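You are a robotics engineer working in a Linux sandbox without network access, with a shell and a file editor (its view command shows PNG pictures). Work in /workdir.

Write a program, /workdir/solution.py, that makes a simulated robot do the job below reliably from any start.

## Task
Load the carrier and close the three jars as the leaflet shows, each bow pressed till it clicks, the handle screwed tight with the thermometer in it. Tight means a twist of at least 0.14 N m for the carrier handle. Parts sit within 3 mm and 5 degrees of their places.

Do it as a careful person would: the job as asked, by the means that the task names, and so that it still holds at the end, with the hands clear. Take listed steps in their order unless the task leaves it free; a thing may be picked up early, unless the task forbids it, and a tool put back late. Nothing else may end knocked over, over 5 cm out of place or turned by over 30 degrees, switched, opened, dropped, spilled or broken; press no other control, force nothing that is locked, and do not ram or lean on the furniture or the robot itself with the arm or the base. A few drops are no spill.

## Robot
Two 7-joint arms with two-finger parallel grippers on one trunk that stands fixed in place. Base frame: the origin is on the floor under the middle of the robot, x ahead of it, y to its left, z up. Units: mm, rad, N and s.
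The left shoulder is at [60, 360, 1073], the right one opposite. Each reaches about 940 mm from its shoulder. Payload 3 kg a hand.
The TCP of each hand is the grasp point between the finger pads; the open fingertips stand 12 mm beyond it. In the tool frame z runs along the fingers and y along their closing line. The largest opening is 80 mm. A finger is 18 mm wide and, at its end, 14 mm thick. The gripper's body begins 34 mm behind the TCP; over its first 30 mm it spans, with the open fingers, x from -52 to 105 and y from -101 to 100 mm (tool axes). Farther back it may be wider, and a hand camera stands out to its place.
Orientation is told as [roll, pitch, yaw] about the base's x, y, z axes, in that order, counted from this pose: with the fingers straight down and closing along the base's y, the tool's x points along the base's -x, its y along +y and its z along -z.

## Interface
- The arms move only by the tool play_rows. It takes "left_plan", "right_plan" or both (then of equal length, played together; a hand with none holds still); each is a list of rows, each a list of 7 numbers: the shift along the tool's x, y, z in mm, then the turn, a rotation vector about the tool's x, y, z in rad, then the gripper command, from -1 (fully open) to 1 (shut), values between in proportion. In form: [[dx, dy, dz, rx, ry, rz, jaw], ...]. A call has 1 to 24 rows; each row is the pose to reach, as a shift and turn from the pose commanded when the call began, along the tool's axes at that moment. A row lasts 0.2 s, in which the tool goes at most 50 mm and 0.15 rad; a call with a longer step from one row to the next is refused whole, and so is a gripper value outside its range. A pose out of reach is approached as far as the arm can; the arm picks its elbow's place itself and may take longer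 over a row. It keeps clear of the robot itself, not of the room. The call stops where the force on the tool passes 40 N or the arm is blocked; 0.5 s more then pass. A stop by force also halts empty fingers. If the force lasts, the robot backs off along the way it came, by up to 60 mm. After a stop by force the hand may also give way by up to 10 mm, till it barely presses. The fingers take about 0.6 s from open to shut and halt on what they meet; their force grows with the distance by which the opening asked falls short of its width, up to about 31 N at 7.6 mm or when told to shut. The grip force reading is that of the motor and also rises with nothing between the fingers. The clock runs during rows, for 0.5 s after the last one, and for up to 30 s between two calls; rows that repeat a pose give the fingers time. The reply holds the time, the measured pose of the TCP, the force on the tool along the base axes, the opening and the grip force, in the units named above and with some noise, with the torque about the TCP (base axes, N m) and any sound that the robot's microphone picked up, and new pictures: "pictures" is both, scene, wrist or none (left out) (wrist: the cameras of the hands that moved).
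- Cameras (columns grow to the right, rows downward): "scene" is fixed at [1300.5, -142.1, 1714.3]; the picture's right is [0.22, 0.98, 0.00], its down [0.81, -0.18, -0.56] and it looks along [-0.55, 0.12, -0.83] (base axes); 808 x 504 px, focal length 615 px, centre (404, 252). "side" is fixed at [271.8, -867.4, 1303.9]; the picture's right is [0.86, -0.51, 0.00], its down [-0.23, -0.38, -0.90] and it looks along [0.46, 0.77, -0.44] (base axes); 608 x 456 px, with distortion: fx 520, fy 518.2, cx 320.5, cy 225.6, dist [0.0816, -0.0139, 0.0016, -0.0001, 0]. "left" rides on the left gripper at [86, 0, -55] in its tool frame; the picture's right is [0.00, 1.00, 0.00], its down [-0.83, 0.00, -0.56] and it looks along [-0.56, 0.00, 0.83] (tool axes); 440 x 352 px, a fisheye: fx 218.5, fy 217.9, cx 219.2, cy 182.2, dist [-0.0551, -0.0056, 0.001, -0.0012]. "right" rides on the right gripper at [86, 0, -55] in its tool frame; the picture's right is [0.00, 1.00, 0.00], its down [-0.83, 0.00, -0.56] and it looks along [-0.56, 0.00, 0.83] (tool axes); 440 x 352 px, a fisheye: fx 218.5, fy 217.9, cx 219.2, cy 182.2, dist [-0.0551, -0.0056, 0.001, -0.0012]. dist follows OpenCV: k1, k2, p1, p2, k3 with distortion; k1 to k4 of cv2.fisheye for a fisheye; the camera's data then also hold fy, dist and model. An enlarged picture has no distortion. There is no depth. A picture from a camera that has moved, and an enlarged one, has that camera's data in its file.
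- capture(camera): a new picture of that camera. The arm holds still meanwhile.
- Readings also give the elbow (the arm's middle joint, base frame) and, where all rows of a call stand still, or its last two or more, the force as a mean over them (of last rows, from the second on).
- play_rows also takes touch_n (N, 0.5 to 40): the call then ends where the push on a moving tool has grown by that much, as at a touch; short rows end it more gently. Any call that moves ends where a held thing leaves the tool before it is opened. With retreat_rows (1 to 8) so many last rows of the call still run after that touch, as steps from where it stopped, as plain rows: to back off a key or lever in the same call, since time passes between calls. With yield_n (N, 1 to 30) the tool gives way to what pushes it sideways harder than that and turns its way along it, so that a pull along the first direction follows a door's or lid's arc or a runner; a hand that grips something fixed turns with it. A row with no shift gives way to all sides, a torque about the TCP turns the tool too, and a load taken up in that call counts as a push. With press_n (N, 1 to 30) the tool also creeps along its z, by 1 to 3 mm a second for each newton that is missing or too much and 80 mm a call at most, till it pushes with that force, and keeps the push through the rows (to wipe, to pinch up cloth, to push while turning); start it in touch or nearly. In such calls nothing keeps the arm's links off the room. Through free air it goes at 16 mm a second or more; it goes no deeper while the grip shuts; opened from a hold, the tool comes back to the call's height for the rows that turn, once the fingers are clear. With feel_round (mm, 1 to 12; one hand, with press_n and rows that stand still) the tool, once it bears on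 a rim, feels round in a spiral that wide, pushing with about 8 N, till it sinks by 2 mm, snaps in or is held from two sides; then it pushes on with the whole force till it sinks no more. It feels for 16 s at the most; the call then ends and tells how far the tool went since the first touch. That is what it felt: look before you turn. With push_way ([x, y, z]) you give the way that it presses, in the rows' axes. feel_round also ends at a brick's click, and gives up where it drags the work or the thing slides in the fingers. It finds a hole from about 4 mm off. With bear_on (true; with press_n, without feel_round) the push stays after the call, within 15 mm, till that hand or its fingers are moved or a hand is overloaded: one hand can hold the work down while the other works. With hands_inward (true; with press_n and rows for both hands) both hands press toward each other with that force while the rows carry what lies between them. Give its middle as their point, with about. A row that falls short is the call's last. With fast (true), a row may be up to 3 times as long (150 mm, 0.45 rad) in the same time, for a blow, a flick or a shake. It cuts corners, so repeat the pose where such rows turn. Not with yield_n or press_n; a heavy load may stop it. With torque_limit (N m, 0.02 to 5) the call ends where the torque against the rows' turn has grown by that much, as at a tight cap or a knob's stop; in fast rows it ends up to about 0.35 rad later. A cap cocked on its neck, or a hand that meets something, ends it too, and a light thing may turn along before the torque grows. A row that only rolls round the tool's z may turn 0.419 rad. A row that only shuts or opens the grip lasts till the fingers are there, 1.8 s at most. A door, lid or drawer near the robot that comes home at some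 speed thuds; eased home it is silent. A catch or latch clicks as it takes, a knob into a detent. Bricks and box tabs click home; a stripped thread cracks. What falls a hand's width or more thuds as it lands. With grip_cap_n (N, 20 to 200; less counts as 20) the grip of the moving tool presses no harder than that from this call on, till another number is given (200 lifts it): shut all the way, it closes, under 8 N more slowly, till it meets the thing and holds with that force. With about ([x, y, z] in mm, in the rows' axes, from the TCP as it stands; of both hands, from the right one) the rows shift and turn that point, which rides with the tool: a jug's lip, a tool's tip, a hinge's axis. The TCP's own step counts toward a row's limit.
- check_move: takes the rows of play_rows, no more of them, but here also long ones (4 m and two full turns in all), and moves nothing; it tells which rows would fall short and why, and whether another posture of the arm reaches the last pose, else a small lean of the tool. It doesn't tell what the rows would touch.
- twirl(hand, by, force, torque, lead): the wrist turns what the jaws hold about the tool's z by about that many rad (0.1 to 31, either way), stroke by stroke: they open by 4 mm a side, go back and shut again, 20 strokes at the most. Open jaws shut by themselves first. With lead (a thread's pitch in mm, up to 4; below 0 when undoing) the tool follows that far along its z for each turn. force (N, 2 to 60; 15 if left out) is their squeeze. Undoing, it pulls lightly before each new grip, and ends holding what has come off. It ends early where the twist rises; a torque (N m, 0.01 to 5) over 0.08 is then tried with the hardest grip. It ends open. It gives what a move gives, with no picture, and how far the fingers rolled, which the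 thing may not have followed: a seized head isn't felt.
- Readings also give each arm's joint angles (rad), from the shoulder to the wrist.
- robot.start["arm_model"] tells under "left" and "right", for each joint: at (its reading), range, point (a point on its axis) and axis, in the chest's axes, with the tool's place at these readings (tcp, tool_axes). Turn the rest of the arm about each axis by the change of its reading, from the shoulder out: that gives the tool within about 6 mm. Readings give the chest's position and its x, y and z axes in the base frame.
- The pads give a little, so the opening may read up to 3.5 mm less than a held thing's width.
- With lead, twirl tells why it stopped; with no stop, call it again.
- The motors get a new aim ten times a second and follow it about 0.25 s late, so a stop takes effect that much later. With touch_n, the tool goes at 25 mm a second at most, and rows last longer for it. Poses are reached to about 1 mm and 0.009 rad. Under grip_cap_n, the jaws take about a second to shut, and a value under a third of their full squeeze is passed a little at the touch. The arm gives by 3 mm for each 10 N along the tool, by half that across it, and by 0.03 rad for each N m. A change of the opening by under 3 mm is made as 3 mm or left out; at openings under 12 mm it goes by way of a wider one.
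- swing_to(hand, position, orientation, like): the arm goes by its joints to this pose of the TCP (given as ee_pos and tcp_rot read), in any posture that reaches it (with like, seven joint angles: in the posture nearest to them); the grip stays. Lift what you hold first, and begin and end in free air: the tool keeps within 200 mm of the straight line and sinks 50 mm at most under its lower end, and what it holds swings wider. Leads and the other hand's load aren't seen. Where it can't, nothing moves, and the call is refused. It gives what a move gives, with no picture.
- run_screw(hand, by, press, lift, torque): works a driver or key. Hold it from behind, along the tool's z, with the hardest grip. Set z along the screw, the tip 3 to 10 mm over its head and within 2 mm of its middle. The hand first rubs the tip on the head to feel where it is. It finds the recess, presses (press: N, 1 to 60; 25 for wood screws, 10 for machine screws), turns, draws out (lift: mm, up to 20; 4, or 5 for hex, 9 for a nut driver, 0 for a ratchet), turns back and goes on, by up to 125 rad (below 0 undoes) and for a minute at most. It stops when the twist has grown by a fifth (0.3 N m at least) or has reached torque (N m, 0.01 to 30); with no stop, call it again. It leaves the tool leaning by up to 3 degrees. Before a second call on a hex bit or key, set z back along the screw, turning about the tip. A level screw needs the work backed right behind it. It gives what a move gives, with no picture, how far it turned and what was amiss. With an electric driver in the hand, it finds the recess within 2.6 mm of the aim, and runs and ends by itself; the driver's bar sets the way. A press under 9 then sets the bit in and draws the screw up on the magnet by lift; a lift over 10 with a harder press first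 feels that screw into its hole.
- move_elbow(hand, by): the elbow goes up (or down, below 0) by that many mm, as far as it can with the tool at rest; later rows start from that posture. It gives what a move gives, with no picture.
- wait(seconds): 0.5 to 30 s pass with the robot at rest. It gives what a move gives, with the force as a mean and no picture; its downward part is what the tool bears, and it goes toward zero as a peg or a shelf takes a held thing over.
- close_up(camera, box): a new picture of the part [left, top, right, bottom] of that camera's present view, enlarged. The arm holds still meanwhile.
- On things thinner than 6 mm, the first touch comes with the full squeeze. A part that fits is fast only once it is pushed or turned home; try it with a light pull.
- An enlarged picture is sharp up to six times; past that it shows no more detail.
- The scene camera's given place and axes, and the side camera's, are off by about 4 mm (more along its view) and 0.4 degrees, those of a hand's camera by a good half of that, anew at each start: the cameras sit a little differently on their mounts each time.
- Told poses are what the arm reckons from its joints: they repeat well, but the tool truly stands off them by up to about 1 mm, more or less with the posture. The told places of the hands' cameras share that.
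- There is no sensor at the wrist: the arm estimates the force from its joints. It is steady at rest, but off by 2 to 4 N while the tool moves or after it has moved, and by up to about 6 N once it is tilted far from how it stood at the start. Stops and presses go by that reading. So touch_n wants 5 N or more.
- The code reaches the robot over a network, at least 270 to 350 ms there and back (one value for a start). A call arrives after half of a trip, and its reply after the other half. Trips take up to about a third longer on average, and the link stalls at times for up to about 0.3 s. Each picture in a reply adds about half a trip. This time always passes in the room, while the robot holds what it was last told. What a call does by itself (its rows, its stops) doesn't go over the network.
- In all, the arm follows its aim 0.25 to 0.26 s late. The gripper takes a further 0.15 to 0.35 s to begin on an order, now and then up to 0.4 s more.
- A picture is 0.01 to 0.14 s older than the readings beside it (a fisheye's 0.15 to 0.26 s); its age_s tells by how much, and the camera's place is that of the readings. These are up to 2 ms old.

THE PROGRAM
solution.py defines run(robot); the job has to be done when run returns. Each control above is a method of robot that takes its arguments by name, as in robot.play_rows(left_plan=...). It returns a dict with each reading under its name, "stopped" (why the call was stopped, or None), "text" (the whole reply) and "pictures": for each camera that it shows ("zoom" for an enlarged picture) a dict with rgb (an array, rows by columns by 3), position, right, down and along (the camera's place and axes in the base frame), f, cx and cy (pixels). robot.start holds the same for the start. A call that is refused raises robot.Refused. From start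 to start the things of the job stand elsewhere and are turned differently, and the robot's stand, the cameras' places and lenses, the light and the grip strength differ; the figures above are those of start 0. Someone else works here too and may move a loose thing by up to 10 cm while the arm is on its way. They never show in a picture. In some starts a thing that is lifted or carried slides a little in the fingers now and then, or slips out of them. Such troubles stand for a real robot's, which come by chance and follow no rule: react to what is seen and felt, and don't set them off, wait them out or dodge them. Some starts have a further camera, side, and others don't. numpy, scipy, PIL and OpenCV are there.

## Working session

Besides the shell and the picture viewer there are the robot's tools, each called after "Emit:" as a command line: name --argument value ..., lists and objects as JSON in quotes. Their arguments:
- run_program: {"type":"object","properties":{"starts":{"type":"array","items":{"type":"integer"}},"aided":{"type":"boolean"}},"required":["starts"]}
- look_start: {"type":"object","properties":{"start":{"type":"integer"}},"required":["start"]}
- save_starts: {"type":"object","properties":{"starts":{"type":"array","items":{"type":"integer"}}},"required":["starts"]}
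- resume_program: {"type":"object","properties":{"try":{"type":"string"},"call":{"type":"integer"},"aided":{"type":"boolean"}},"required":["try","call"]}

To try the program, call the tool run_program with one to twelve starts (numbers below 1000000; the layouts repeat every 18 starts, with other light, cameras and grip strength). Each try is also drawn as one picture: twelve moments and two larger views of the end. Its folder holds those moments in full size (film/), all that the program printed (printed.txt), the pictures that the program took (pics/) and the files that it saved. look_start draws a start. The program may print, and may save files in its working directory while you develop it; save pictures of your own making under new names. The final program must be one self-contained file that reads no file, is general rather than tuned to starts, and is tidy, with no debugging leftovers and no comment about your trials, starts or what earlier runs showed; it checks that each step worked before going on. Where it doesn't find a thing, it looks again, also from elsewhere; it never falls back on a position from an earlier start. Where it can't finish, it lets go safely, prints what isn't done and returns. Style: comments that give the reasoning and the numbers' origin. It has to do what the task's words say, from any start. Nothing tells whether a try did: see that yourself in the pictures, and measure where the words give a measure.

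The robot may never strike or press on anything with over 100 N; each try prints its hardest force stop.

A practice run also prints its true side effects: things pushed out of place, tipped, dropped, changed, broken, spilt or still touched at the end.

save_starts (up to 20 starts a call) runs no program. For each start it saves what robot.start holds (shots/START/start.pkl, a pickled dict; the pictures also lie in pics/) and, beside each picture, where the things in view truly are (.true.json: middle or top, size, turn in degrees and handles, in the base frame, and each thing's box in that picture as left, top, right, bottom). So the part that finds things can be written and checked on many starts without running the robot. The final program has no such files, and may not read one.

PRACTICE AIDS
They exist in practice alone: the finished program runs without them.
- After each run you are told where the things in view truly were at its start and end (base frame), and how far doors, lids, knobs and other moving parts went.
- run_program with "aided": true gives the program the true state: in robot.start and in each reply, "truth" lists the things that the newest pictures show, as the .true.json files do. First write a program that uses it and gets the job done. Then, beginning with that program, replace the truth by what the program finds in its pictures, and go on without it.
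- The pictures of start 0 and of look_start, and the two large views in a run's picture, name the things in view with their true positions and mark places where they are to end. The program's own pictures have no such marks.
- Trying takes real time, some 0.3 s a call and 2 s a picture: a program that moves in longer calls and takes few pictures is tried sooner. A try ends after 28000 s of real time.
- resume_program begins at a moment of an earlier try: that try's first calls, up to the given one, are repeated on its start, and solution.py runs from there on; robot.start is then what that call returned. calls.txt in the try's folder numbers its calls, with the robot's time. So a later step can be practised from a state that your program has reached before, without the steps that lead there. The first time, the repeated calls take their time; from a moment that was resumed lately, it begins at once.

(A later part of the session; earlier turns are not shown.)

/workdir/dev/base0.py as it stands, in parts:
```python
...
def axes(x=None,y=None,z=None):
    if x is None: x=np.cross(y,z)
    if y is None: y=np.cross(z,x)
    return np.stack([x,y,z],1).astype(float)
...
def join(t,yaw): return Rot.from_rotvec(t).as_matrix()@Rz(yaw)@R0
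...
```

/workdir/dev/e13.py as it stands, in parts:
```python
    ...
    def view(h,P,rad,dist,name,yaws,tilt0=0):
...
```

View /tmp/m.png

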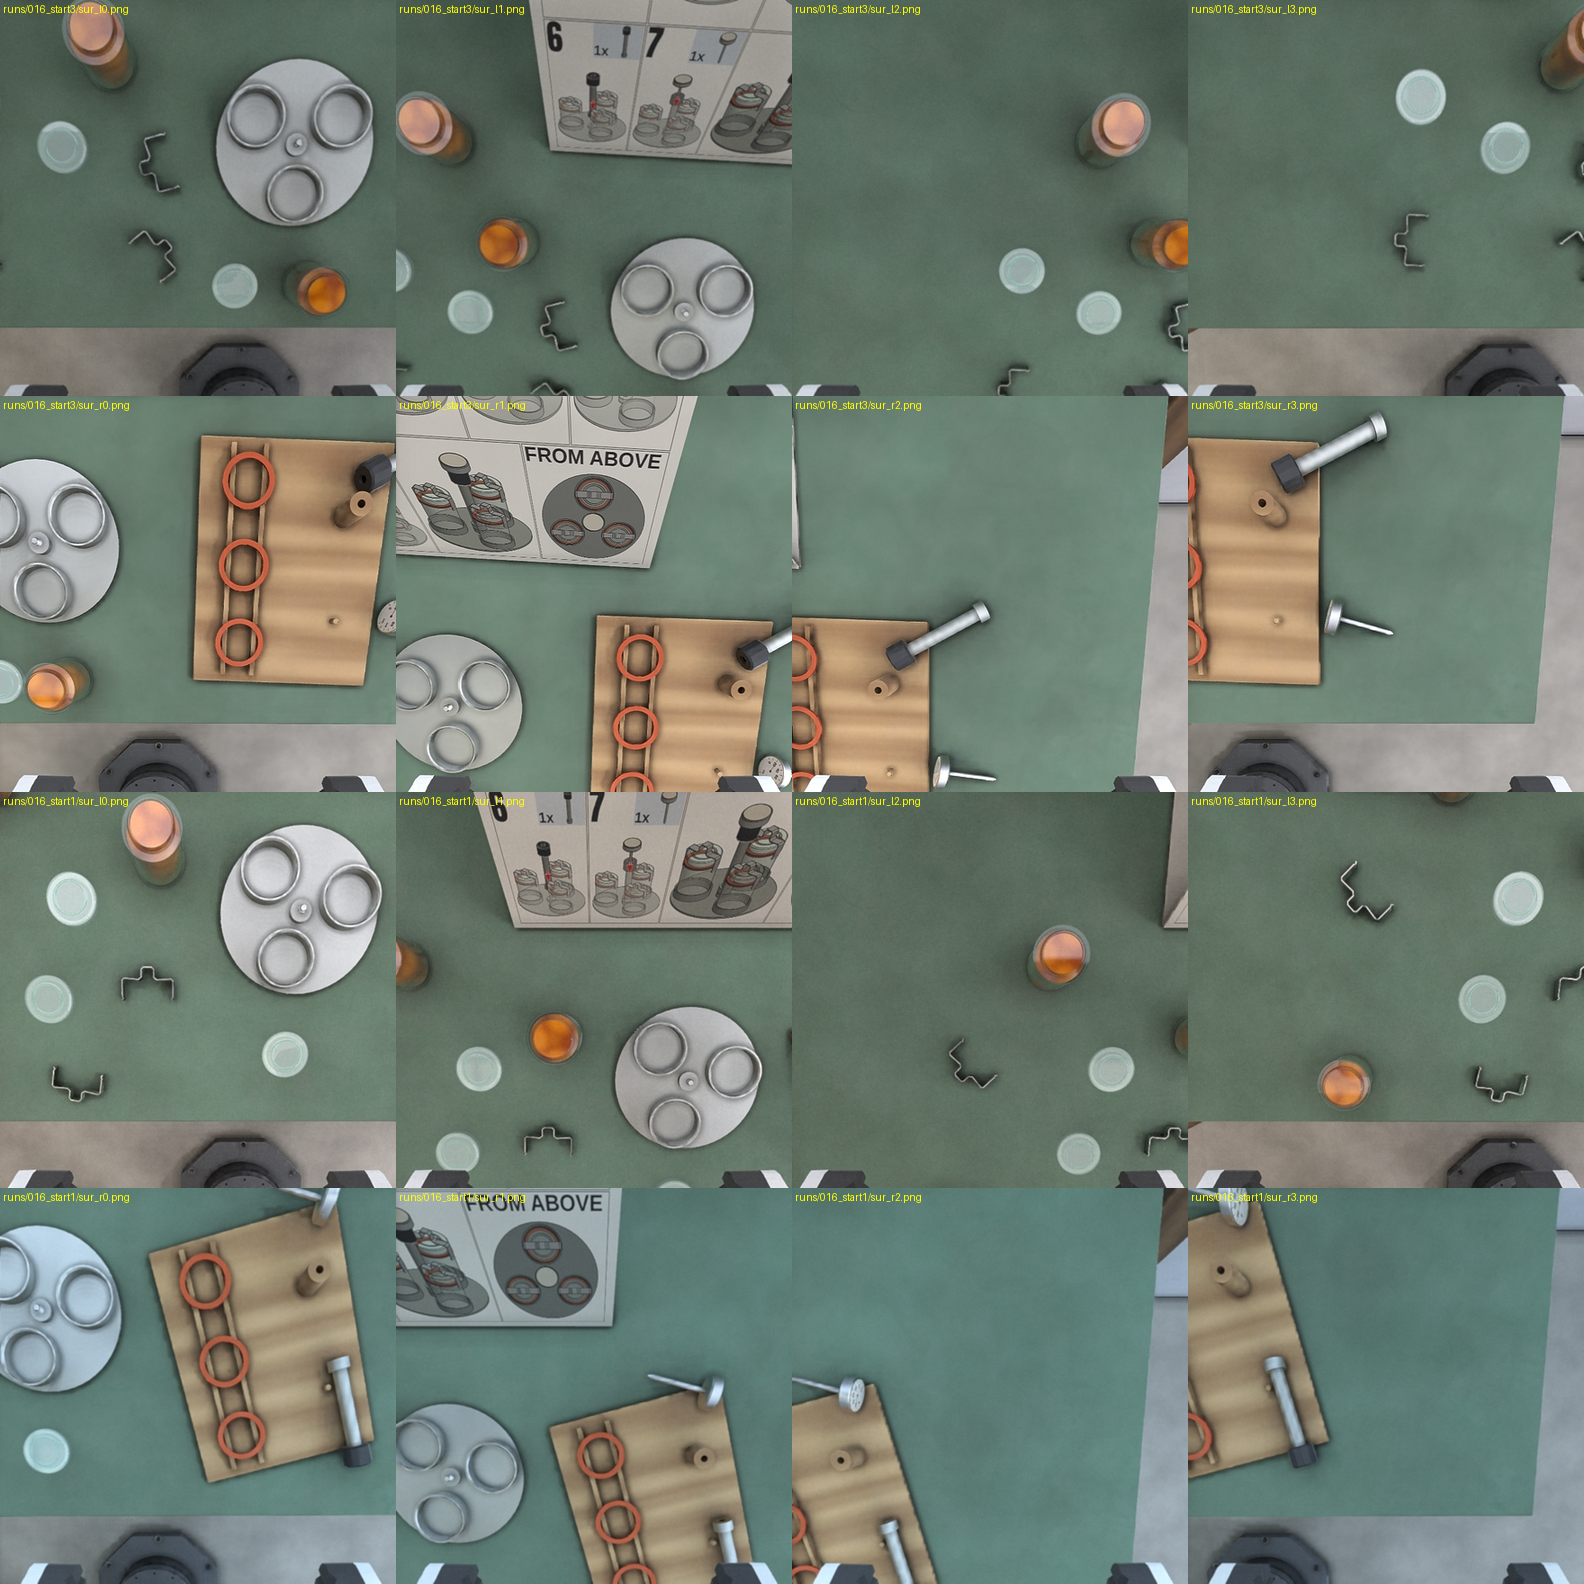

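```bash
mkdir -p /workdir/src && cd /workdir && cat > src/p1_geom.py <<'EOF'
from dataclasses import dataclass, field

import cv2
import numpy as np
from scipy.spatial.transform import Rotation

# ---------------------------------------------------------------- geometry

DEG = np.pi / 180
EX, EY, UP = np.eye(3)


def turn(vector):
    """The rotation matrix of a rotation vector."""
    return Rotation.from_rotvec(vector).as_matrix()


def turn_of(matrix):
    """The rotation vector of a rotation matrix."""
    return Rotation.from_matrix(matrix).as_rotvec()


def unit(v):
    return v / np.maximum(np.linalg.norm(v, axis=-1, keepdims=True), 1e-9)


def wrap(angle, period=2 * np.pi):
    return (angle + period / 2) % period - period / 2


def heading(v):
    return np.arctan2(v[1], v[0])


def level(angle):
    """The level unit vector with this heading."""
    return np.array([np.cos(angle), np.sin(angle), 0.0])


def apart(a, b):
    """The level distance between two points."""
    return float(np.hypot(a[0] - b[0], a[1] - b[1]))


def shortest_turn(a, b):
    """The smallest rotation vector that takes direction a to direction b."""
    axis = np.cross(a, b)
    return unit(axis) * np.arctan2(np.linalg.norm(axis), a @ b)


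class Pose:
    """A place and an orientation (columns: the axes); a @ b chains them."""

    def __init__(self, p=(0, 0, 0), R=np.eye(3)):
        self.p, self.R = np.array(p, float), np.array(R, float)

    def __matmul__(self, other):
        return Pose(self.p + self.R @ other.p, self.R @ other.R)

    def __call__(self, points):
        return np.asarray(points, float) @ self.R.T + self.p

    def inv(self):
        return Pose(-self.R.T @ self.p, self.R.T)

    def local(self, points):
        return (np.asarray(points, float) - self.p) @ self.R

    def moved(self, shift):
        return Pose(self.p + shift, self.R)

    def turned(self, vector):
        return Pose(self.p, turn(vector) @ self.R)


class Box:
    """A box by its middle, its size and its axes."""

    def __init__(self, middle, size, R=np.eye(3)):
        self.pose, self.half = Pose(middle, R), np.array(size, float) / 2

    def span(self, a, d, margin):
        """For rays a + t d in the solid's frame: the t at which each enters and leaves."""
        half = np.maximum(self.half + margin, 0.01)
        t0, t1 = (-half - a) / d, (half - a) / d
        return np.minimum(t0, t1).max(1), np.maximum(t0, t1).min(1)

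    def skin(self, step):
        """Points on the surface, at most `step` apart."""
        ticks = [np.linspace(-1, 1, int(np.ceil(2 * h / step)) + 1) for h in self.half]
        grid = np.stack(np.meshgrid(*ticks), -1).reshape(-1, 3)
        return self.pose(grid[np.abs(grid).max(1) == 1] * self.half)


class Cylinder(Box):
    """A cylinder along z, from z0 to z1."""

    def __init__(self, radius, z0, z1, at=(0, 0)):
        super().__init__((at[0], at[1], (z0 + z1) / 2), (2 * radius, 2 * radius, z1 - z0))

    def span(self, a, d, margin):
        radius, _, half = np.maximum(self.half + margin, 0.01)
        dd, ad = (d[:, :2] ** 2).sum(1), (a[:, :2] * d[:, :2]).sum(1)
        gap = ad ** 2 - dd * ((a[:, :2] ** 2).sum(1) - radius ** 2)
        root = np.sqrt(np.maximum(gap, 0))
        t0, t1 = (-half - a[:, 2]) / d[:, 2], (half - a[:, 2]) / d[:, 2]
        enter = np.maximum((-ad - root) / dd, np.minimum(t0, t1))
        return np.where(gap > 0, enter, np.inf), np.minimum((root - ad) / dd, np.maximum(t0, t1))

    def skin(self, step):
        radius, _, half = self.half
        rows = np.linspace(-half, half, int(np.ceil(2 * half / step)) + 1)
        return self.pose(np.vstack([circle(radius, z, step=step)[0] for z in rows]))


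def blocked(points, ends, solids, margin=0.0):
    """Which straight ways from the points to the ends meet one of the (pose, solid) pairs,
    each grown by the margin. It serves for lines of sight and for the ways of the hand."""
    hit = np.zeros(len(points), bool)
    way = np.broadcast_to(ends - points, points.shape)
    for pose, solid in solids:
        frame = pose @ solid.pose
        d = way @ frame.R
        enter, leave = solid.span(frame.local(points), np.where(np.abs(d) < 1e-4, 1e-4, d), margin)
        hit |= np.maximum(enter, 0) < np.minimum(leave, 1)
    return hit


def circle(radius, z, at=(0, 0), step=2.0):
    """Points and tangents along a circle about z."""
    a = np.linspace(0, 2 * np.pi, max(12, int(2 * np.pi * radius / step)), endpoint=False)
    c, s = np.cos(a), np.sin(a)
    return np.stack([at[0] + radius * c, at[1] + radius * s, z + 0 * a], 1), np.stack([-s, c, 0 * a], 1)


def line(a, b, step=2.0):
    """Points and tangents along a straight edge."""
    a, b = np.array(a, float), np.array(b, float)
    n = max(1, round(np.linalg.norm(b - a) / step))
    return a + (b - a) * (np.arange(n)[:, None] + 0.5) / n, np.tile(unit(b - a), (n, 1))

EOF
cat > src/p3_vision.py <<'EOF'

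# ---------------------------------------------------------------- pictures


class View:
    """An enlarged picture (a plain pinhole one), with its edges."""

    BINS = 12

    def __init__(self, picture, camera):
        self.camera, self.eye = camera, camera.p
        self.f, self.centre = picture["f"], np.array([picture["cx"], picture["cy"]]) - 0.5
        self.rgb = cv2.GaussianBlur(picture["rgb"].astype(np.float32), (0, 0), 1.0)
        self.size = np.array(self.rgb.shape[1::-1])
        # The root evens out the contrast of edges in shadow and in light. The gradient is kept with
        # its angle doubled, so that dark on light counts like light on dark, in any colour.
        tone = np.sqrt(self.rgb + 8)
        gx, gy = (cv2.Sobel(tone, cv2.CV_32F, *way, scale=1 / 8) for way in ((1, 0), (0, 1)))
        self.gradient = np.dstack([(gx * gx - gy * gy).sum(2), (2 * gx * gy).sum(2)])
        # Most pixels show no edge: their gradient is the grain of this camera.
        self.grain = max(np.sqrt(np.median(np.linalg.norm(self.gradient, axis=2))), 0.012)
        self.responses = {}

    def project(self, points):
        v = self.camera.local(points)
        return self.centre + self.f * v[..., :2] / np.maximum(v[..., 2:], 1)

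    def inside(self, pixels, border=3):
        return ((pixels > border) & (pixels < self.size - 1 - border)).all(-1)

    def normals(self, points, tangents):
        n = unit(self.project(points + 0.1 * tangents) - self.project(points))
        return np.stack([-n[..., 1], n[..., 0]], -1)

    def scale(self, point):
        """Pixels to the millimetre at that point."""
        return self.f / max(self.camera.local(point)[2], 1)

    def lookup(self, image, pixels, *more):
        u, v = np.moveaxis(np.clip(np.rint(pixels), 0, self.size - 1).astype(int), -1, 0)
        return image[(v, u, *more)]

    def response(self, slack):
        """For each direction of edge: how clearly (0 to 1) one lies within `slack` pixels."""
        slack = max(1, round(slack))
        if slack not in self.responses:
            soft = self.gradient / (np.linalg.norm(self.gradient, axis=2, keepdims=True) + (4 * self.grain) ** 2)
            disc = cv2.getStructuringElement(cv2.MORPH_ELLIPSE, (2 * slack + 1,) * 2)
            maps = [np.maximum(soft @ np.float32(level(2 * np.pi * k / self.BINS)[:2]), 0) ** 4
                    for k in range(self.BINS)]
            self.responses[slack] = np.dstack([cv2.GaussianBlur(cv2.dilate(m, disc), (0, 0), slack / 2) for m in maps])
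        return self.responses[slack]

    def edges_near(self, pixels, normals, width):
        """Along each normal, the way in pixels to the nearest clear edge that runs across it (or nan)."""
        steps = np.arange(-np.ceil(width) - 1, np.ceil(width) + 1.1, 0.5)
        at = (pixels[:, None] + steps[:, None] * normals[:, None]).astype(np.float32)
        g = cv2.remap(self.gradient, at, None, cv2.INTER_CUBIC)
        nx, ny = normals.T[:, :, None]
        along = g[..., 0] * (nx * nx - ny * ny) + g[..., 1] * 2 * nx * ny
        e = np.sqrt(np.maximum(along, 0)) / self.grain
        a, b, c = e[:, :-2], e[:, 1:-1], e[:, 2:]
        peak = (b >= a) & (b > c) & (b > 2.5) & (along > 0.75 * np.linalg.norm(g, axis=2))[:, 1:-1]
        # A faint edge gives way to a strong one beside it, a far one to a near one.
        merit = peak * np.sqrt(b) * np.exp(-(steps[1:-1] / width) ** 2)
        i, k = np.arange(len(e)), merit.argmax(1)
        a, b, c = a[i, k], b[i, k], c[i, k]
        offset = steps[k + 1] + 0.25 * (c - a) / np.maximum(2 * b - a - c, 1e-6)
        return np.where(merit[i, k] > 0, offset, np.nan)


def outline(view, shape, pose, screens=()):
    """The points and tangents (base frame) of the shape's edges that the camera can see, given the
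    (pose, solid) pairs that may screen it."""
    eye = pose.local(view.eye)
    parts = list(shape.edges)
    for radius, z0, z1 in shape.walls:
        half = np.arccos(min(1.0, radius / max(np.hypot(eye[0], eye[1]), 1e-6)))
        for side in (-half, half):
            foot = radius * level(heading(eye) + side)
            parts.append(line(foot + z0 * UP, foot + z1 * UP))
    points, tangents = (np.vstack(x) for x in zip(*parts))
    seen = ~blocked(points, eye, [(Pose(), s) for s in shape.opaque], -0.25)
    points, tangents = pose(points[seen]), tangents[seen] @ pose.R.T
    seen = ~blocked(points, view.eye, screens, 1.0)
    return points[seen], tangents[seen]


def rough_scores(view, shape, R, places, slack, screens=(), most=90):
    """How well the shape, turned by R, meets edges within `slack` mm at each of the places."""
    middle = places.mean(0)
    points, tangents = outline(view, shape, Pose(middle, R), screens)
    if len(points) < 8:
        return np.zeros(len(places))
    some = np.linspace(0, len(points) - 1, min(most, len(points))).astype(int)
    points, normals = points[some], view.normals(points[some], tangents[some])
    bins = np.rint(np.arctan2(normals[:, 1], normals[:, 0]) / np.pi * view.BINS).astype(int) % view.BINS
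    pixels = view.project(points + (places - middle)[:, None])
    shown = view.inside(pixels)
    found = view.lookup(view.response(slack * view.scale(middle)), pixels, bins) * shown
    return found.sum(1) / np.maximum(shown.sum(1), 0.8 * len(points))


@dataclass
class Fit:
    pose: Pose
    match: float = 0.0      # share of the visible outline that lies on edges of the picture
    count: int = 0          # points of the outline in view


def refine(view, shape, guess, loose, axes=np.eye(3), screens=(), slack=2.0, start=None):
    """Fit the outline to the picture's edges by Gauss-Newton steps with Tukey's weights.
    `loose` tells how far the guess may be off: along (mm) and about (degrees) the three `axes`."""
    pose, scale = start or guess, view.scale(guess.p)
    prior = 1 / (np.maximum(loose, 1e-3) * np.repeat([1, DEG], 3)) ** 2
    finest = max(1.5, 0.45 * scale)
    for width in np.geomspace(max(slack * scale, finest), finest, 5).tolist() + [finest]:
        points, tangents = outline(view, shape, pose, screens)
        shown = view.inside(view.project(points))
        if shown.sum() < 10:
            return Fit(pose)
        points, normals = points[shown], view.normals(points[shown], tangents[shown])
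        offsets = view.edges_near(view.project(points), normals, width)
        good = np.isfinite(offsets)
        v = view.camera.local(points[good])
        n = normals[good]
        pull = np.column_stack([n, -(n * v[:, :2]).sum(1) / v[:, 2]]) * view.f / v[:, 2:] @ view.camera.R.T
        J = np.hstack([pull @ axes, np.cross(points[good] - pose.p, pull) @ axes])
        off = np.concatenate([(pose.p - guess.p) @ axes, turn_of(pose.R @ guess.R.T) @ axes])
        step = np.zeros(6)
        for _ in range(3):
            # Neighbouring points err alike, so each counts as if it were good to a millimetre only.
            w = np.maximum(1 - ((offsets[good] - J @ step) / (1.5 * width)) ** 2, 0) ** 2 / max(scale, 2) ** 2
            step = np.linalg.solve(J.T * w @ J + np.diag(prior), J.T * w @ offsets[good] - prior * off)
        pose = pose.turned(axes @ step[3:]).moved(axes @ step[:3])
    return Fit(pose, float((np.abs(offsets[good] - J @ step) < 0.7 * finest).sum() / len(points)), len(points))

EOF
cat > src/p2_shapes.py <<'EOF'

# ---------------------------------------------------------------- the parts

TABLE = 740.0


@dataclass(eq=False)
class Shape:
    name: str
    solids: list
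    edges: list
    walls: list = field(default_factory=list)
    opaque: list = None

    def __post_init__(self):
        if self.opaque is None:
            self.opaque = self.solids


CUPS = [58 * level(a * DEG) for a in (90, 210, 330)]
CARRIER = Shape("carrier", [Cylinder(92, 0, 5), Cylinder(12, 5, 13), Cylinder(4, 13, 23)] + [Cylinder(32.25, 5, 21.5, c) for c in CUPS],
                [circle(92, 5, step=4), circle(12, 13)] + [circle(r, 21.5, c, 3) for c in CUPS for r in (29.75, 32.25)])
JAR = Shape("jar", [Cylinder(29, 0, 68), Cylinder(22, 68, 76)], [circle(19, 75)], opaque=[])
LID = Shape("lid", [Cylinder(28.5, 0, 13)], [circle(28.5, 10)], opaque=[])
RING = Shape("ring", [Cylinder(29, 0, 3)], [circle(29, 3), circle(23, 3)], opaque=[])
EOF
cat > tools/vis.py <<'EOF'
import sys,json,glob,os
_src=''.join(open(f).read() for f in sorted(glob.glob('/workdir/src/p[1-4]_*.py')))
exec(compile(_src,'src','exec'))
def load(n,fix=None):
    k=json.load(open(n+'.json')); k['rgb']=cv2.imread(n+'.png')[:,:,::-1].copy()
    R=np.stack([k['right'],k['down'],k['along']],1); U,_,V=np.linalg.svd(R)
    cam=Pose(k['position'],U@V)
    if fix is not None: cam=cam@fix
    v=View(k,cam); v.k=k; v.name=n; return v
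def draw(v,items,S=2,screens=()):
    im=cv2.resize(v.k['rgb'][:,:,::-1],None,fx=S,fy=S,interpolation=cv2.INTER_CUBIC).copy()
    for sh,pose in items:
        P,T=outline(v,sh,pose,screens)
        for p in (v.project(P)+.5)*S-.5:
            if abs(p).max()<5000: cv2.circle(im,(int(p[0]*8),int(p[1]*8)),7,(255,0,0),-1,cv2.LINE_AA,3)
    return im
def sheet(ims,cols,out='/tmp/m.png'):
    while len(ims)%cols: ims=ims+[ims[0]*0]
    cv2.imwrite(out,np.vstack([np.hstack(ims[i:i+cols]) for i in range(0,len(ims),cols)]))
def rz(deg): return turn(UP*deg*DEG)
np.set_printoptions(precision=2,suppress=True,linewidth=170)
EOF
cat > /tmp/t1.py <<'EOF'
exec(open('/workdir/tools/vis.py').read())
import time
for s in range(4):
    d=f'/workdir/runs/016_start{s}'; C=[t for t in json.load(open(d+'/all.json')) if t['name']=='jar carrier'][0]
    for f in sorted(glob.glob(d+'/car_*.png')):
        v=load(f[:-4]); g=Pose([*C['centre'][:2],740],rz(C['yaw']))
        t=time.time()
        G=np.stack(np.meshgrid(np.arange(-8,8.1,1),np.arange(-8,8.1,1),[0]),-1).reshape(-1,3)+g.p
        sc=rough_scores(v,CARRIER,g.R,G,1.0); st=Pose(G[sc.argmax()],g.R)
        F=refine(v,CARRIER,g,[10,10,10,2,2,5],start=st)
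        print(s,os.path.basename(f),'%.2f %.2f'%(sc.max(),F.match),F.count,F.pose.p-g.p,turn_of(F.pose.R@g.R.T)/DEG,'grain %.3f'%v.grain,'%.2fs'%(time.time()-t))
EOF
python /tmp/t1.py
```

```text
0 car_l0.png 0.64 0.47 491 [3.75 1.13 0.01] [ 0.18 -1.25  0.13] grain 0.074 0.06s
0 car_l1.png 0.70 0.48 475 [1.16 0.99 1.42] [-0.32  0.11 -0.15] grain 0.065 0.05s
0 car_l2.png 0.60 0.54 516 [1.17 3.09 1.  ] [-0.01 -0.    0.26] grain 0.050 0.05s
0 car_l3.png 0.60 0.49 515 [1.3  3.27 1.08] [-0.39 -0.42  0.11] grain 0.051 0.05s
0 car_r0.png 0.76 0.59 525 [4.71 3.61 0.64] [ 0.13 -0.16 -0.13] grain 0.048 0.05s
0 car_r1.png 0.68 0.54 538 [-1.49  5.38  0.03] [ 0.39 -0.17  0.17] grain 0.045 0.05s
0 car_r2.png 0.65 0.59 540 [-2.95 -0.63 -0.6 ] [-0.05  0.12  0.36] grain 0.046 0.05s
0 car_r3.png 0.61 0.59 534 [-2.54 -1.02 -1.75] [ 0.45 -0.04  0.16] grain 0.047 0.05s
1 car_l0.png 0.73 0.57 535 [-0.02  2.53  0.77] [-1.21 -0.39 -0.67] grain 0.067 0.05s
1 car_l1.png 0.68 0.49 527 [0.26 2.   0.97] [ 0.02  1.29 -0.14] grain 0.072 0.05s
1 car_l2.png 0.58 0.52 517 [-0.04  0.94  2.86] [0.01 0.37 0.09] grain 0.060 0.05s
1 car_l3.png 0.60 0.53 530 [-0.35  1.48  2.85] [-0.09  0.34  0.12] grain 0.063 0.06s
1 car_r0.png 0.56 0.44 512 [-0.6   2.5  -2.51] [-0.12 -1.3   0.25] grain 0.058 0.05s
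1 car_r1.png 0.47 0.43 503 [-1.78  1.87 -3.09] [1.7  0.27 0.31] grain 0.048 0.05s
1 car_r2.png 0.46 0.43 508 [-1.48  0.88 -2.8 ] [-0.96  0.88  0.26] grain 0.051 0.05s
1 car_r3.png 0.38 0.51 529 [-2.04  0.03 -4.52] [-0.   -0.23  0.28] grain 0.050 0.05s
2 car_l0.png 0.71 0.46 469 [1.44 1.71 0.37] [-0.14 -0.96  0.17] grain 0.067 0.05s
2 car_l1.png 0.66 0.47 458 [ 2.67 -1.51 -1.68] [-1.21  0.45 -0.16] grain 0.083 0.05s
2 car_l2.png 0.57 0.44 476 [ 1.21 -2.35 -1.23] [-1.16  0.83  0.23] grain 0.053 0.05s
2 car_l3.png 0.60 0.45 433 [ 1.56 -2.54 -1.  ] [-1.25  1.16  0.12] grain 0.051 0.05s
2 car_r0.png 0.76 0.57 532 [1.72 0.42 2.65] [ 0.29 -0.38 -0.17] grain 0.060 0.05s
2 car_r1.png 0.64 0.55 539 [ 0.94 -0.15  2.05] [ 0.39 -0.14  0.41] grain 0.054 0.05s
2 car_r2.png 0.66 0.51 537 [ 1.92 -0.63  0.08] [-1.09  0.33  0.47] grain 0.067 0.05s
2 car_r3.png 0.70 0.57 534 [ 1.32 -0.45  2.39] [ 0.11  0.06 -0.26] grain 0.051 0.05s
3 car_l0.png 0.67 0.46 514 [-3.04 -0.14  2.55] [-0.22  1.96 -0.51] grain 0.060 0.06s
3 car_l1.png 0.65 0.49 520 [1.51 1.49 2.86] [ 1.72 -1.42  0.2 ] grain 0.061 0.05s
3 car_l2.png 0.52 0.47 506 [ 2.59 -3.07  1.86] [-1.56 -2.64  0.57] grain 0.060 0.05s
3 car_l3.png 0.53 0.46 535 [-0.79 -2.36  0.32] [-2.76  0.66  0.35] grain 0.057 0.06s
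3 car_r0.png 0.74 0.58 508 [ 0.14  0.51 -0.83] [ 0.02 -0.01  0.16] grain 0.046 0.05s
3 car_r1.png 0.65 0.55 512 [-0.29  0.96 -0.38] [0.2  0.2  0.08] grain 0.045 0.05s
3 car_r2.png 0.63 0.55 498 [-0.65 -0.11 -0.75] [-0.06  0.02 -0.07] grain 0.047 0.05s
3 car_r3.png 0.64 0.54 514 [-0.02 -0.11 -0.09] [ 0.18 -0.02 -0.09] grain 0.047 0.05s
```

```bash
cd /workdir && cat > /tmp/t2.py <<'EOF'
exec(open('/workdir/tools/vis.py').read())
ims=[]
d='/workdir/runs/016_start3'; C=[t for t in json.load(open(d+'/all.json')) if t['name']=='jar carrier'][0]
for f in ('car_r0','car_l3'):
    v=load(d+'/'+f); g=Pose([*C['centre'][:2],740],rz(C['yaw']))
    G=np.stack(np.meshgrid(np.arange(-8,8.1,1),np.arange(-8,8.1,1),[0]),-1).reshape(-1,3)+g.p
    sc=rough_scores(v,CARRIER,g.R,G,1.0); st=Pose(G[sc.argmax()],g.R)
    F=refine(v,CARRIER,g,[10,10,10,.1,.1,5],start=st); ims.append(draw(v,[(CARRIER,F.pose)]))
sheet(ims,2)
EOF
python /tmp/t2.py
```

```text
(no output)
```

View /tmp/m.png

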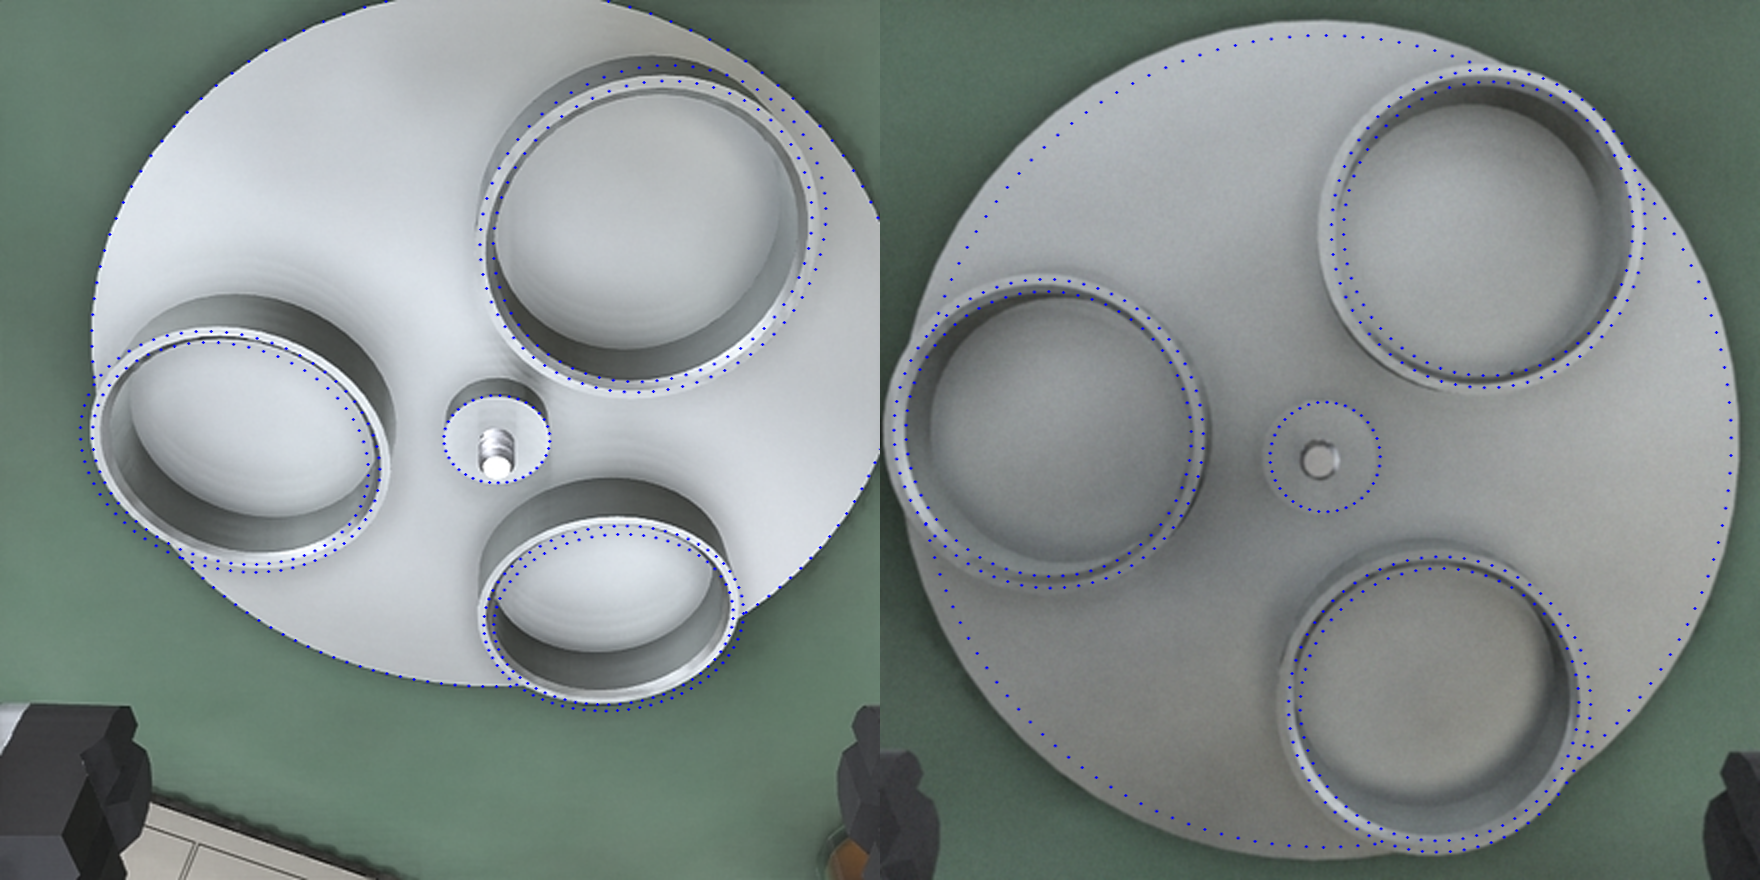

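```bash
cd /workdir && cat >> tools/vis.py <<'EOF'
def grid(*ticks): return np.stack(np.meshgrid(*ticks,indexing='ij'),-1).reshape(-1,len(ticks))
def find3(v,sh,g,loose,r=6,dz=5,step=1.,screens=()):
    G=grid(np.arange(-r,r+.1,step),np.arange(-r,r+.1,step),np.arange(-dz,dz+.1,step))+g.p
    sc=rough_scores(v,sh,g.R,G,step*.7,screens); return refine(v,sh,g,loose,start=Pose(G[sc.argmax()],g.R),slack=step*1.2,screens=screens)
def resp(v,P,T,cap=12):
    uv=v.project(P); n=v.normals(P,T); ok=v.inside(uv)
    g=cv2.remap(v.gradient,uv[None].astype(np.float32),None,cv2.INTER_LINEAR)[0]
    a=g[:,0]*(n[:,0]**2-n[:,1]**2)+g[:,1]*2*n[:,0]*n[:,1]
    e=np.sign(a)*np.sqrt(np.abs(a))/v.grain
    return np.sign(e)*np.log1p(np.abs(e)/3)*ok
def peaks(S,axes,n=12,size=5):
    from scipy.ndimage import maximum_filter
    idx=np.argwhere(S==maximum_filter(S,size)); idx=idx[np.argsort(-S[tuple(idx.T)])][:n]
    return [(*[round(float(a[i]),2) for a,i in zip(axes,k)],round(float(S[tuple(k)]),2)) for k in idx]
def hough(fits,rs,zs,n=12):
    S=np.zeros((len(rs),len(zs))); a=np.linspace(0,2*np.pi,60,endpoint=False); U=np.stack([np.cos(a),np.sin(a),0*a],1); Tn=np.stack([-U[:,1],U[:,0],0*a],1)
    for v,pose in fits:
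        for i,r in enumerate(rs):
            P=(r*U[None]+zs[:,None,None]*UP).reshape(-1,3); T=np.tile(Tn,(len(zs),1))
            S[i]+=resp(v,pose(P),T@pose.R.T).reshape(len(zs),-1).mean(1)/len(fits)
    return S,peaks(S,(rs,zs),n)
EOF
cat > /tmp/t3.py <<'EOF'
exec(open('/workdir/tools/vis.py').read())
PL=Shape('p',[Cylinder(92,0,5)]+[Cylinder(33,5,21.5,c*56/58) for c in CUPS],[circle(92,5),circle(12,13,step=1)])
fits=[]
for s in range(4):
    d=f'/workdir/runs/016_start{s}'; C=[t for t in json.load(open(d+'/all.json')) if t['name']=='jar carrier'][0]
    for f in sorted(glob.glob(d+'/car_*.png')):
        v=load(f[:-4]); g=Pose([*C['centre'][:2],740],rz(C['yaw']))
        F=find3(v,PL,g,[10,10,10,.3,.3,.01]); fits.append((v,F.pose)); print(s,os.path.basename(f),'%.2f'%F.match,F.pose.p-g.p,turn_of(F.pose.R@g.R.T)/DEG)
print(hough(fits,np.arange(2,14,.2),np.arange(3,26,.25),6)[1])
print(hough(fits,np.arange(89,95,.2),np.arange(-2,8,.25),4)[1])
for Rc in (55,55.5,56,56.5,57):
    ff=[(v,p@Pose(Rc*level(a*DEG))) for v,p in fits[::3] for a in (90,210,330)]
    print(Rc,hough(ff,np.arange(27,35,.25),np.arange(3,24,.5),6)[1])
EOF
python /tmp/t3.py
```

```text
0 car_l0.png 0.93 [2.65 1.16 2.16] [-0.01 -0.03  0.  ]
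0 car_l1.png 0.98 [1.06 0.96 1.71] [-0.1   0.03 -0.  ]
0 car_l2.png 0.93 [1.14 3.12 0.96] [ 0.04  0.   -0.  ]
0 car_l3.png 0.89 [1.49 2.98 0.88] [ 0.12 -0.03 -0.  ]
0 car_r0.png 0.99 [4.71 3.7  0.68] [ 0.   -0.14 -0.  ]
0 car_r1.png 0.95 [-1.39  5.38  0.34] [ 0.09 -0.12  0.  ]
0 car_r2.png 0.96 [-2.99 -0.67 -0.46] [ 0.07 -0.02 -0.  ]
0 car_r3.png 1.00 [-2.56 -0.88 -1.9 ] [ 0.12 -0.03 -0.  ]
1 car_l0.png 0.98 [-0.26  3.05  2.81] [ 0.03 -0.25  0.  ]
1 car_l1.png 0.94 [0.76 2.15 3.07] [-0.3  -0.01  0.  ]
1 car_l2.png 0.90 [-0.09  0.96  3.02] [-0.01  0.22  0.  ]
1 car_l3.png 0.94 [-0.43  1.44  2.78] [-0.02  0.18  0.  ]
1 car_r0.png 1.00 [ 2.06  3.18 -3.2 ] [-0.03 -0.12  0.  ]
1 car_r1.png 0.91 [-2.55  4.63 -3.16] [ 0.14 -0.09 -0.  ]
1 car_r2.png 0.93 [-3.74 -0.6  -3.99] [ 0.09  0.12 -0.  ]
1 car_r3.png 0.97 [-1.87  0.04 -4.73] [0.05 0.04 0.  ]
2 car_l0.png 0.96 [1.31 1.58 1.52] [-0.01 -0.13  0.  ]
2 car_l1.png 0.99 [3.64 0.24 1.29] [-0.05  0.05  0.  ]
2 car_l2.png 0.92 [ 1.95 -2.07  1.69] [0.1  0.02 0.  ]
2 car_l3.png 0.77 [ 2.01 -2.17  1.8 ] [ 0.06  0.04 -0.  ]
2 car_r0.png 0.99 [1.72 0.46 2.89] [ 0.14 -0.24 -0.  ]
2 car_r1.png 0.96 [ 1.02 -0.09  2.2 ] [ 0.17 -0.06 -0.  ]
2 car_r2.png 0.95 [ 2.27 -0.01  2.12] [ 0.02  0.01 -0.  ]
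2 car_r3.png 1.00 [ 1.29 -0.4   2.28] [ 0.   -0.02 -0.  ]
3 car_l0.png 0.99 [-2.88  0.16  5.44] [0.03 0.14 0.  ]
3 car_l1.png 0.94 [1.37 1.24 5.59] [0.06 0.01 0.  ]
3 car_l2.png 0.90 [ 2.19 -2.99  5.56] [-0.01 -0.09  0.  ]
3 car_l3.png 0.98 [ 0.02 -1.57  6.41] [-0.01 -0.06  0.  ]
3 car_r0.png 1.00 [ 0.17  0.51 -0.52] [ 0.01  0.25 -0.  ]
3 car_r1.png 0.98 [-0.39  0.92  0.2 ] [-0.15 -0.07 -0.  ]
3 car_r2.png 0.92 [-0.67 -0.23 -0.47] [ 0.14 -0.11 -0.  ]
3 car_r3.png 0.93 [-0.08 -0.1  -0.14] [ 0.13 -0.11 -0.  ]
[(2.8, 23.0, 1.62), (12.0, 13.0, 1.38), (4.2, 22.0, 1.19), (4.0, 13.0, 1.07), (12.6, 6.75, 0.78), (13.6, 9.25, 0.72)]
[(92.0, 5.0, 2.1), (89.0, -2.0, 0.22), (89.0, 2.0, 0.21)]
55 [(29.5, 18.5, 1.72), (31.25, 19.5, 1.47), (30.25, 3.0, 1.15), (27.75, 10.5, 1.06), (32.25, 5.5, 0.97)]
55.5 [(29.75, 17.5, 1.73), (30.25, 20.5, 1.67), (32.5, 20.5, 1.45), (29.25, 4.5, 1.18), (32.5, 5.5, 1.04), (30.5, 7.5, 0.86)]
56 [(30.5, 20.0, 1.78), (29.75, 17.0, 1.72), (32.5, 20.0, 1.57), (29.0, 4.5, 1.21), (32.5, 5.0, 1.08), (31.75, 3.0, 1.07)]
56.5 [(29.25, 17.5, 1.64), (30.5, 19.5, 1.64), (30.5, 16.5, 1.62), (32.5, 19.5, 1.46), (28.75, 5.0, 1.18), (32.5, 4.5, 1.06)]
57 [(30.75, 16.0, 1.63), (31.25, 20.0, 1.56), (28.75, 4.0, 1.1), (31.0, 3.0, 1.04), (34.25, 12.5, 1.01)]
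```

```bash
cd /workdir && python - <<'EOF'
s=open('src/p2_shapes.py').read()
a=s.index('CUPS =');b=s.index('JAR =')
s=s[:a]+'''CUPS = [56 * level(a * DEG) for a in (90, 210, 330)]
CARRIER = Shape("carrier", [Cylinder(92, 0, 5), Cylinder(12, 5, 13), Cylinder(4, 13, 23)] + [Cylinder(32.5, 5, 20, c) for c in CUPS],
                [circle(92, 5, step=3), circle(12, 13)] + [circle(r, 20, c, 4) for c in CUPS for r in (30.5, 32.5)])
'''+s[b:]
open('src/p2_shapes.py','w').write(s)
EOF
cat >> tools/vis.py <<'EOF'
def cross_m(v): return np.array([[0,-v[2],v[1]],[v[2],0,-v[0]],[-v[1],v[0],0]])
def calib(obs,zs=.5):
    A=[];b=[]
    def add(row,val,s): A.append(np.atleast_2d(row)/s); b.append(np.atleast_1d(val)/s)
    for cam,pose in obs:
        v=cam.local(pose.p)
        add(np.hstack([-cam.R,cam.R@cross_m(v),np.eye(3)]),pose.p,.4)
        add(np.hstack([np.zeros((2,3)),-cam.R[:2],np.zeros((2,3))]),shortest_turn(UP,pose.R[:,2])[:2],.2*DEG)
    add(np.eye(9)[:3],np.zeros(3),3); add(np.eye(9)[3:6],np.zeros(3),.25*DEG); add(np.eye(9)[8],740,zs)
    A=np.vstack(A);b=np.concatenate(b); x=np.linalg.lstsq(A,b,rcond=None)[0]
    return Pose(x[:3],turn(x[3:6])),x[6:],(A@x-b)[:5*len(obs)].reshape(-1,5)*[.4,.4,.4,.2,.2]
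def fixes(d,verbose=False):
    C=[t for t in json.load(open(d+'/all.json')) if t['name']=='jar carrier'][0]; out={}
    for h in ('left','right'):
        obs=[]
        for f in sorted(glob.glob(d+f'/car_{h[0]}*.png')):
            v=load(f[:-4]); g=Pose([*C['centre'][:2],740],rz(C['yaw']))
            F=find3(v,CARRIER,g,[10,10,10,2,2,3],7,7); obs.append((v.camera,F.pose))
            if verbose>1: print('   %.2f'%F.match,F.pose.p-g.p,turn_of(F.pose.R@g.R.T)/DEG)
        fx,P,res=calib(obs); out[h]=fx
        if verbose:
            f2,P2,res2=calib(obs,50); f3,P3,_=calib(obs[0:3:2])
            print(d[-6:],h,fx.p,turn_of(fx.R)/DEG,'P',P-g.p,'rms',np.sqrt((res**2).mean(0)),'| free z',P2-g.p,'| two views',f3.p-fx.p)
    return out
EOF
cat > /tmp/t4.py <<'EOF'
exec(open('/workdir/tools/vis.py').read())
for s in range(4): fixes(f'/workdir/runs/016_start{s}',2 if s==0 else 1)
EOF
python /tmp/t4.py
```

```text
   0.89 [2.75 1.13 2.06] [ 0.02 -0.11 -0.47]
   0.90 [1.06 0.91 1.57] [-0.12  0.04 -0.45]
   0.92 [1.13 3.09 0.88] [ 0.11  0.03 -0.39]
   0.88 [1.47 2.99 0.85] [ 0.17 -0.06 -0.37]
start0 left [ 0.21 -1.47  0.56] [ 0.08  0.07 -0.08] P [2.36 1.78 0.16] rms [0.2  0.17 0.19 0.06 0.05] | free z [1.95 2.09 1.9 ] | two views [ 0.12 -0.1   0.09]
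   0.94 [4.75 3.74 0.55] [-0.01 -0.2  -0.55]
   0.86 [-1.41  5.39  0.3 ] [ 0.14 -0.14 -0.61]
   0.94 [-3.02 -0.66 -0.54] [ 0.1   0.   -0.54]
   0.95 [-2.53 -0.86 -1.96] [ 0.12  0.04 -0.51]
start0 right [-0.95 -3.68 -2.19] [0.06 0.09 0.06] P [ 0.89  1.47 -0.02] rms [0.03 0.12 0.11 0.05 0.08] | free z [ 0.9   1.48 -0.1 ] | two views [0.23 0.1  0.04]
start1 left [-0.2   0.19  2.43] [ 0.26 -0.13 -0.07] P [0.08 1.86 0.28] rms [0.25 0.14 0.12 0.05 0.03] | free z [-0.1   2.04  1.91] | two views [-0.27 -0.25  0.19]
start1 right [-0.8  -0.77 -4.94] [0.1  0.12 0.1 ] P [-0.99  1.17  0.03] rms [0.21 0.06 0.11 0.03 0.06] | free z [-1.03  1.14  0.26] | two views [ 0.12 -0.04  0.07]
start2 left [-1.51  1.19  1.78] [ 0.13  0.05 -0.06] P [ 1.91 -0.49  0.09] rms [0.1  0.1  0.14 0.07 0.05] | free z [ 1.76 -0.33  1.01] | two views [ 0.1  -0.14  0.1 ]
start2 right [-0.52 -0.6   1.85] [0.12 0.01 0.04] P [1.84 0.28 0.2 ] rms [0.26 0.13 0.28 0.09 0.14] | free z [1.78 0.23 0.97] | two views [ 0.25 -0.09  0.16]
start3 left [-0.39 -0.81  5.91] [-0.11  0.03 -0.01] P [-0.21 -1.36  0.3 ] rms [0.15 0.04 0.11 0.02 0.03] | free z [-0.3  -1.28  1.44] | two views [ 0.03 -0.08  0.03]
start3 right [-0.15 -1.03 -0.59] [-0.19  0.01 -0.04] P [-0.12  0.23  0.12] rms [0.18 0.15 0.32 0.05 0.05] | free z [-0.18  0.15  0.81] | two views [ 0.06  0.11 -0.15]
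```

```bash
cd /workdir && cat > /tmp/t5.py <<'EOF'
exec(open('/workdir/tools/vis.py').read())
from scipy.optimize import minimize
def fix_of(files):
    obs=[]
    for f in files:
        v=load(f[:-4]); g=Pose([746,38,740],rz(90)); F=find3(v,CARRIER,g,[10,10,10,2,2,3],7,7); obs.append((v.camera,F.pose))
    fx,P,res=calib(obs,50); print(fx.p,turn_of(fx.R)/DEG,P,np.sqrt((res**2).mean(0))); return fx,P
fx,P=fix_of(sorted(glob.glob('runs/012_start3/carL*.png'))); z0=P[2]
import matplotlib; 
for name,xy,r0,zz in (('jar',(581,15),19,75),('lid',(578,105),16.5,10)):
    V=[load(f[:-4],fx) for f in sorted(glob.glob(f'runs/012_start3/{name}?.png'))]
    best=[]
    def sc(x,V=V): 
        Pp,T=circle(x[2],x[3]+z0,x[:2],1.); return np.mean([resp(v,Pp,T).mean() for v in V[:4]])
    G=grid(np.arange(-2,2.1,.5)+xy[0],np.arange(-3,2.1,.5)+xy[1],np.arange(-1,1.1,.5)+r0,np.arange(-3,3.1,.5)+zz)
    s=np.array([sc(x) for x in G]); x=minimize(lambda x:-sc(x),G[s.argmax()],method='Nelder-Mead',options=dict(initial_simplex=G[s.argmax()]+np.vstack([np.zeros(4),np.eye(4)*.3]))).x
    print(name,x,sc(x))
    rs,zs=np.arange(12,31,.1),np.arange(-2,80 if name=='jar' else 16,.2)
    S,pk=hough([(v,Pose([x[0],x[1],z0])) for v in V[:4]],rs,zs,16); print(pk)
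    im=cv2.resize(np.clip(S.T[::-1]*150,0,255).astype(np.uint8),None,fx=2,fy=2 if name=='jar' else 4); cv2.imwrite(f'/tmp/h_{name}.png',im)
EOF
python /tmp/t5.py 2>&1 | tail -8
```

```text
[-0.54 -0.78  6.12] [-0.14  0.02  0.02] [745.91  36.35 740.42] [0.17 0.16 0.62 0.05 0.09]
Traceback (most recent call last):
  File "/tmp/t5.py", line 9, in <module>
    import matplotlib;
    ^^^^^^^^^^^^^^^^^
ModuleNotFoundError: No module named 'matplotlib'
```

```bash
cd /workdir && sed -i '/import matplotlib/d' /tmp/t5.py && python /tmp/t5.py 2>&1 | tail -8
```

```text
[-0.54 -0.78  6.12] [-0.14  0.02  0.02] [745.91  36.35 740.42] [0.17 0.16 0.62 0.05 0.09]
jar [581.09  13.73  19.43  72.9 ] 1.899012082190152
[(19.4, 73.0, 1.88), (21.0, 75.8, 1.39), (25.9, 60.0, 1.32), (19.3, 75.8, 1.29), (23.0, 68.4, 1.27), (29.0, 66.8, 1.24), (22.3, 74.4, 1.21), (21.9, 70.2, 1.15), (22.6, 72.0, 1.14), (24.4, 70.6, 1.01), (27.7, 63.4, 1.01), (27.8, 62.2, 1.01), (29.1, 62.2, 0.96), (28.2, 68.0, 0.85), (23.9, 73.0, 0.84), (20.0, 66.8, 0.82)]
lid [578.83 103.25  17.67  13.08] 1.1017845718548096
[(28.3, 6.6, 1.24), (26.7, 13.0, 1.19), (28.1, 11.0, 1.18), (27.3, 12.4, 1.15), (17.7, 13.0, 1.08), (18.5, 13.6, 1.05), (18.8, 13.0, 1.03), (17.8, 14.4, 0.97), (29.7, 8.8, 0.96), (19.3, 12.2, 0.94), (16.6, 12.6, 0.86), (29.2, 0.4, 0.8), (18.1, 10.0, 0.8), (20.3, 15.8, 0.66), (23.5, 7.2, 0.6), (19.6, 8.0, 0.58)]
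```

```bash
cd /workdir && cat >> tools/vis.py <<'EOF'
def profile(v,pose,r,z0,z1,k=12):
    e=pose.local(v.eye); side=level(heading(e)+np.pi/2)
    rr,zz=np.meshgrid(np.arange(-r,r,1/k),np.arange(z1,z0,-1/k))
    uv=v.project(pose(rr[...,None]*side+zz[...,None]*UP)).astype(np.float32)
    im=cv2.remap(v.k['rgb'][:,:,::-1].copy(),uv,None,cv2.INTER_CUBIC)
    for a in range(-int(r)//5*5,int(r),5):
        for b in range(int(z0)//5*5,int(z1)+1,5): cv2.circle(im,(int((a+r)*k),int((z1-b)*k)),2 if a%10==0 and b%10==0 else 1,(255,0,0) if a else (0,0,255),-1)
    for b in range(int(z0)//10*10,int(z1)+1,10): cv2.putText(im,str(b),(2,int((z1-b)*k)+4),0,.45,(0,255,255))
    return im
EOF
cat > /tmp/t6.py <<'EOF'
exec(open('/workdir/tools/vis.py').read())
fx=Pose([-0.54,-0.78,6.12],turn(np.array([-0.14,0.02,0.02])*DEG))
ims=[profile(load('runs/012_start3/'+n,fx),Pose(p),34,a,a+40) for n,p,a in (('jar4',(581.09,13.73,740.42),45),('jar3',(581.09,13.73,740.42),45),('lid4',(578.6,103.4,740.42),-12),('lid3',(578.6,103.4,740.42),-12))]
sheet(ims,2)
EOF
python /tmp/t6.py
```

```text
(no output)
```

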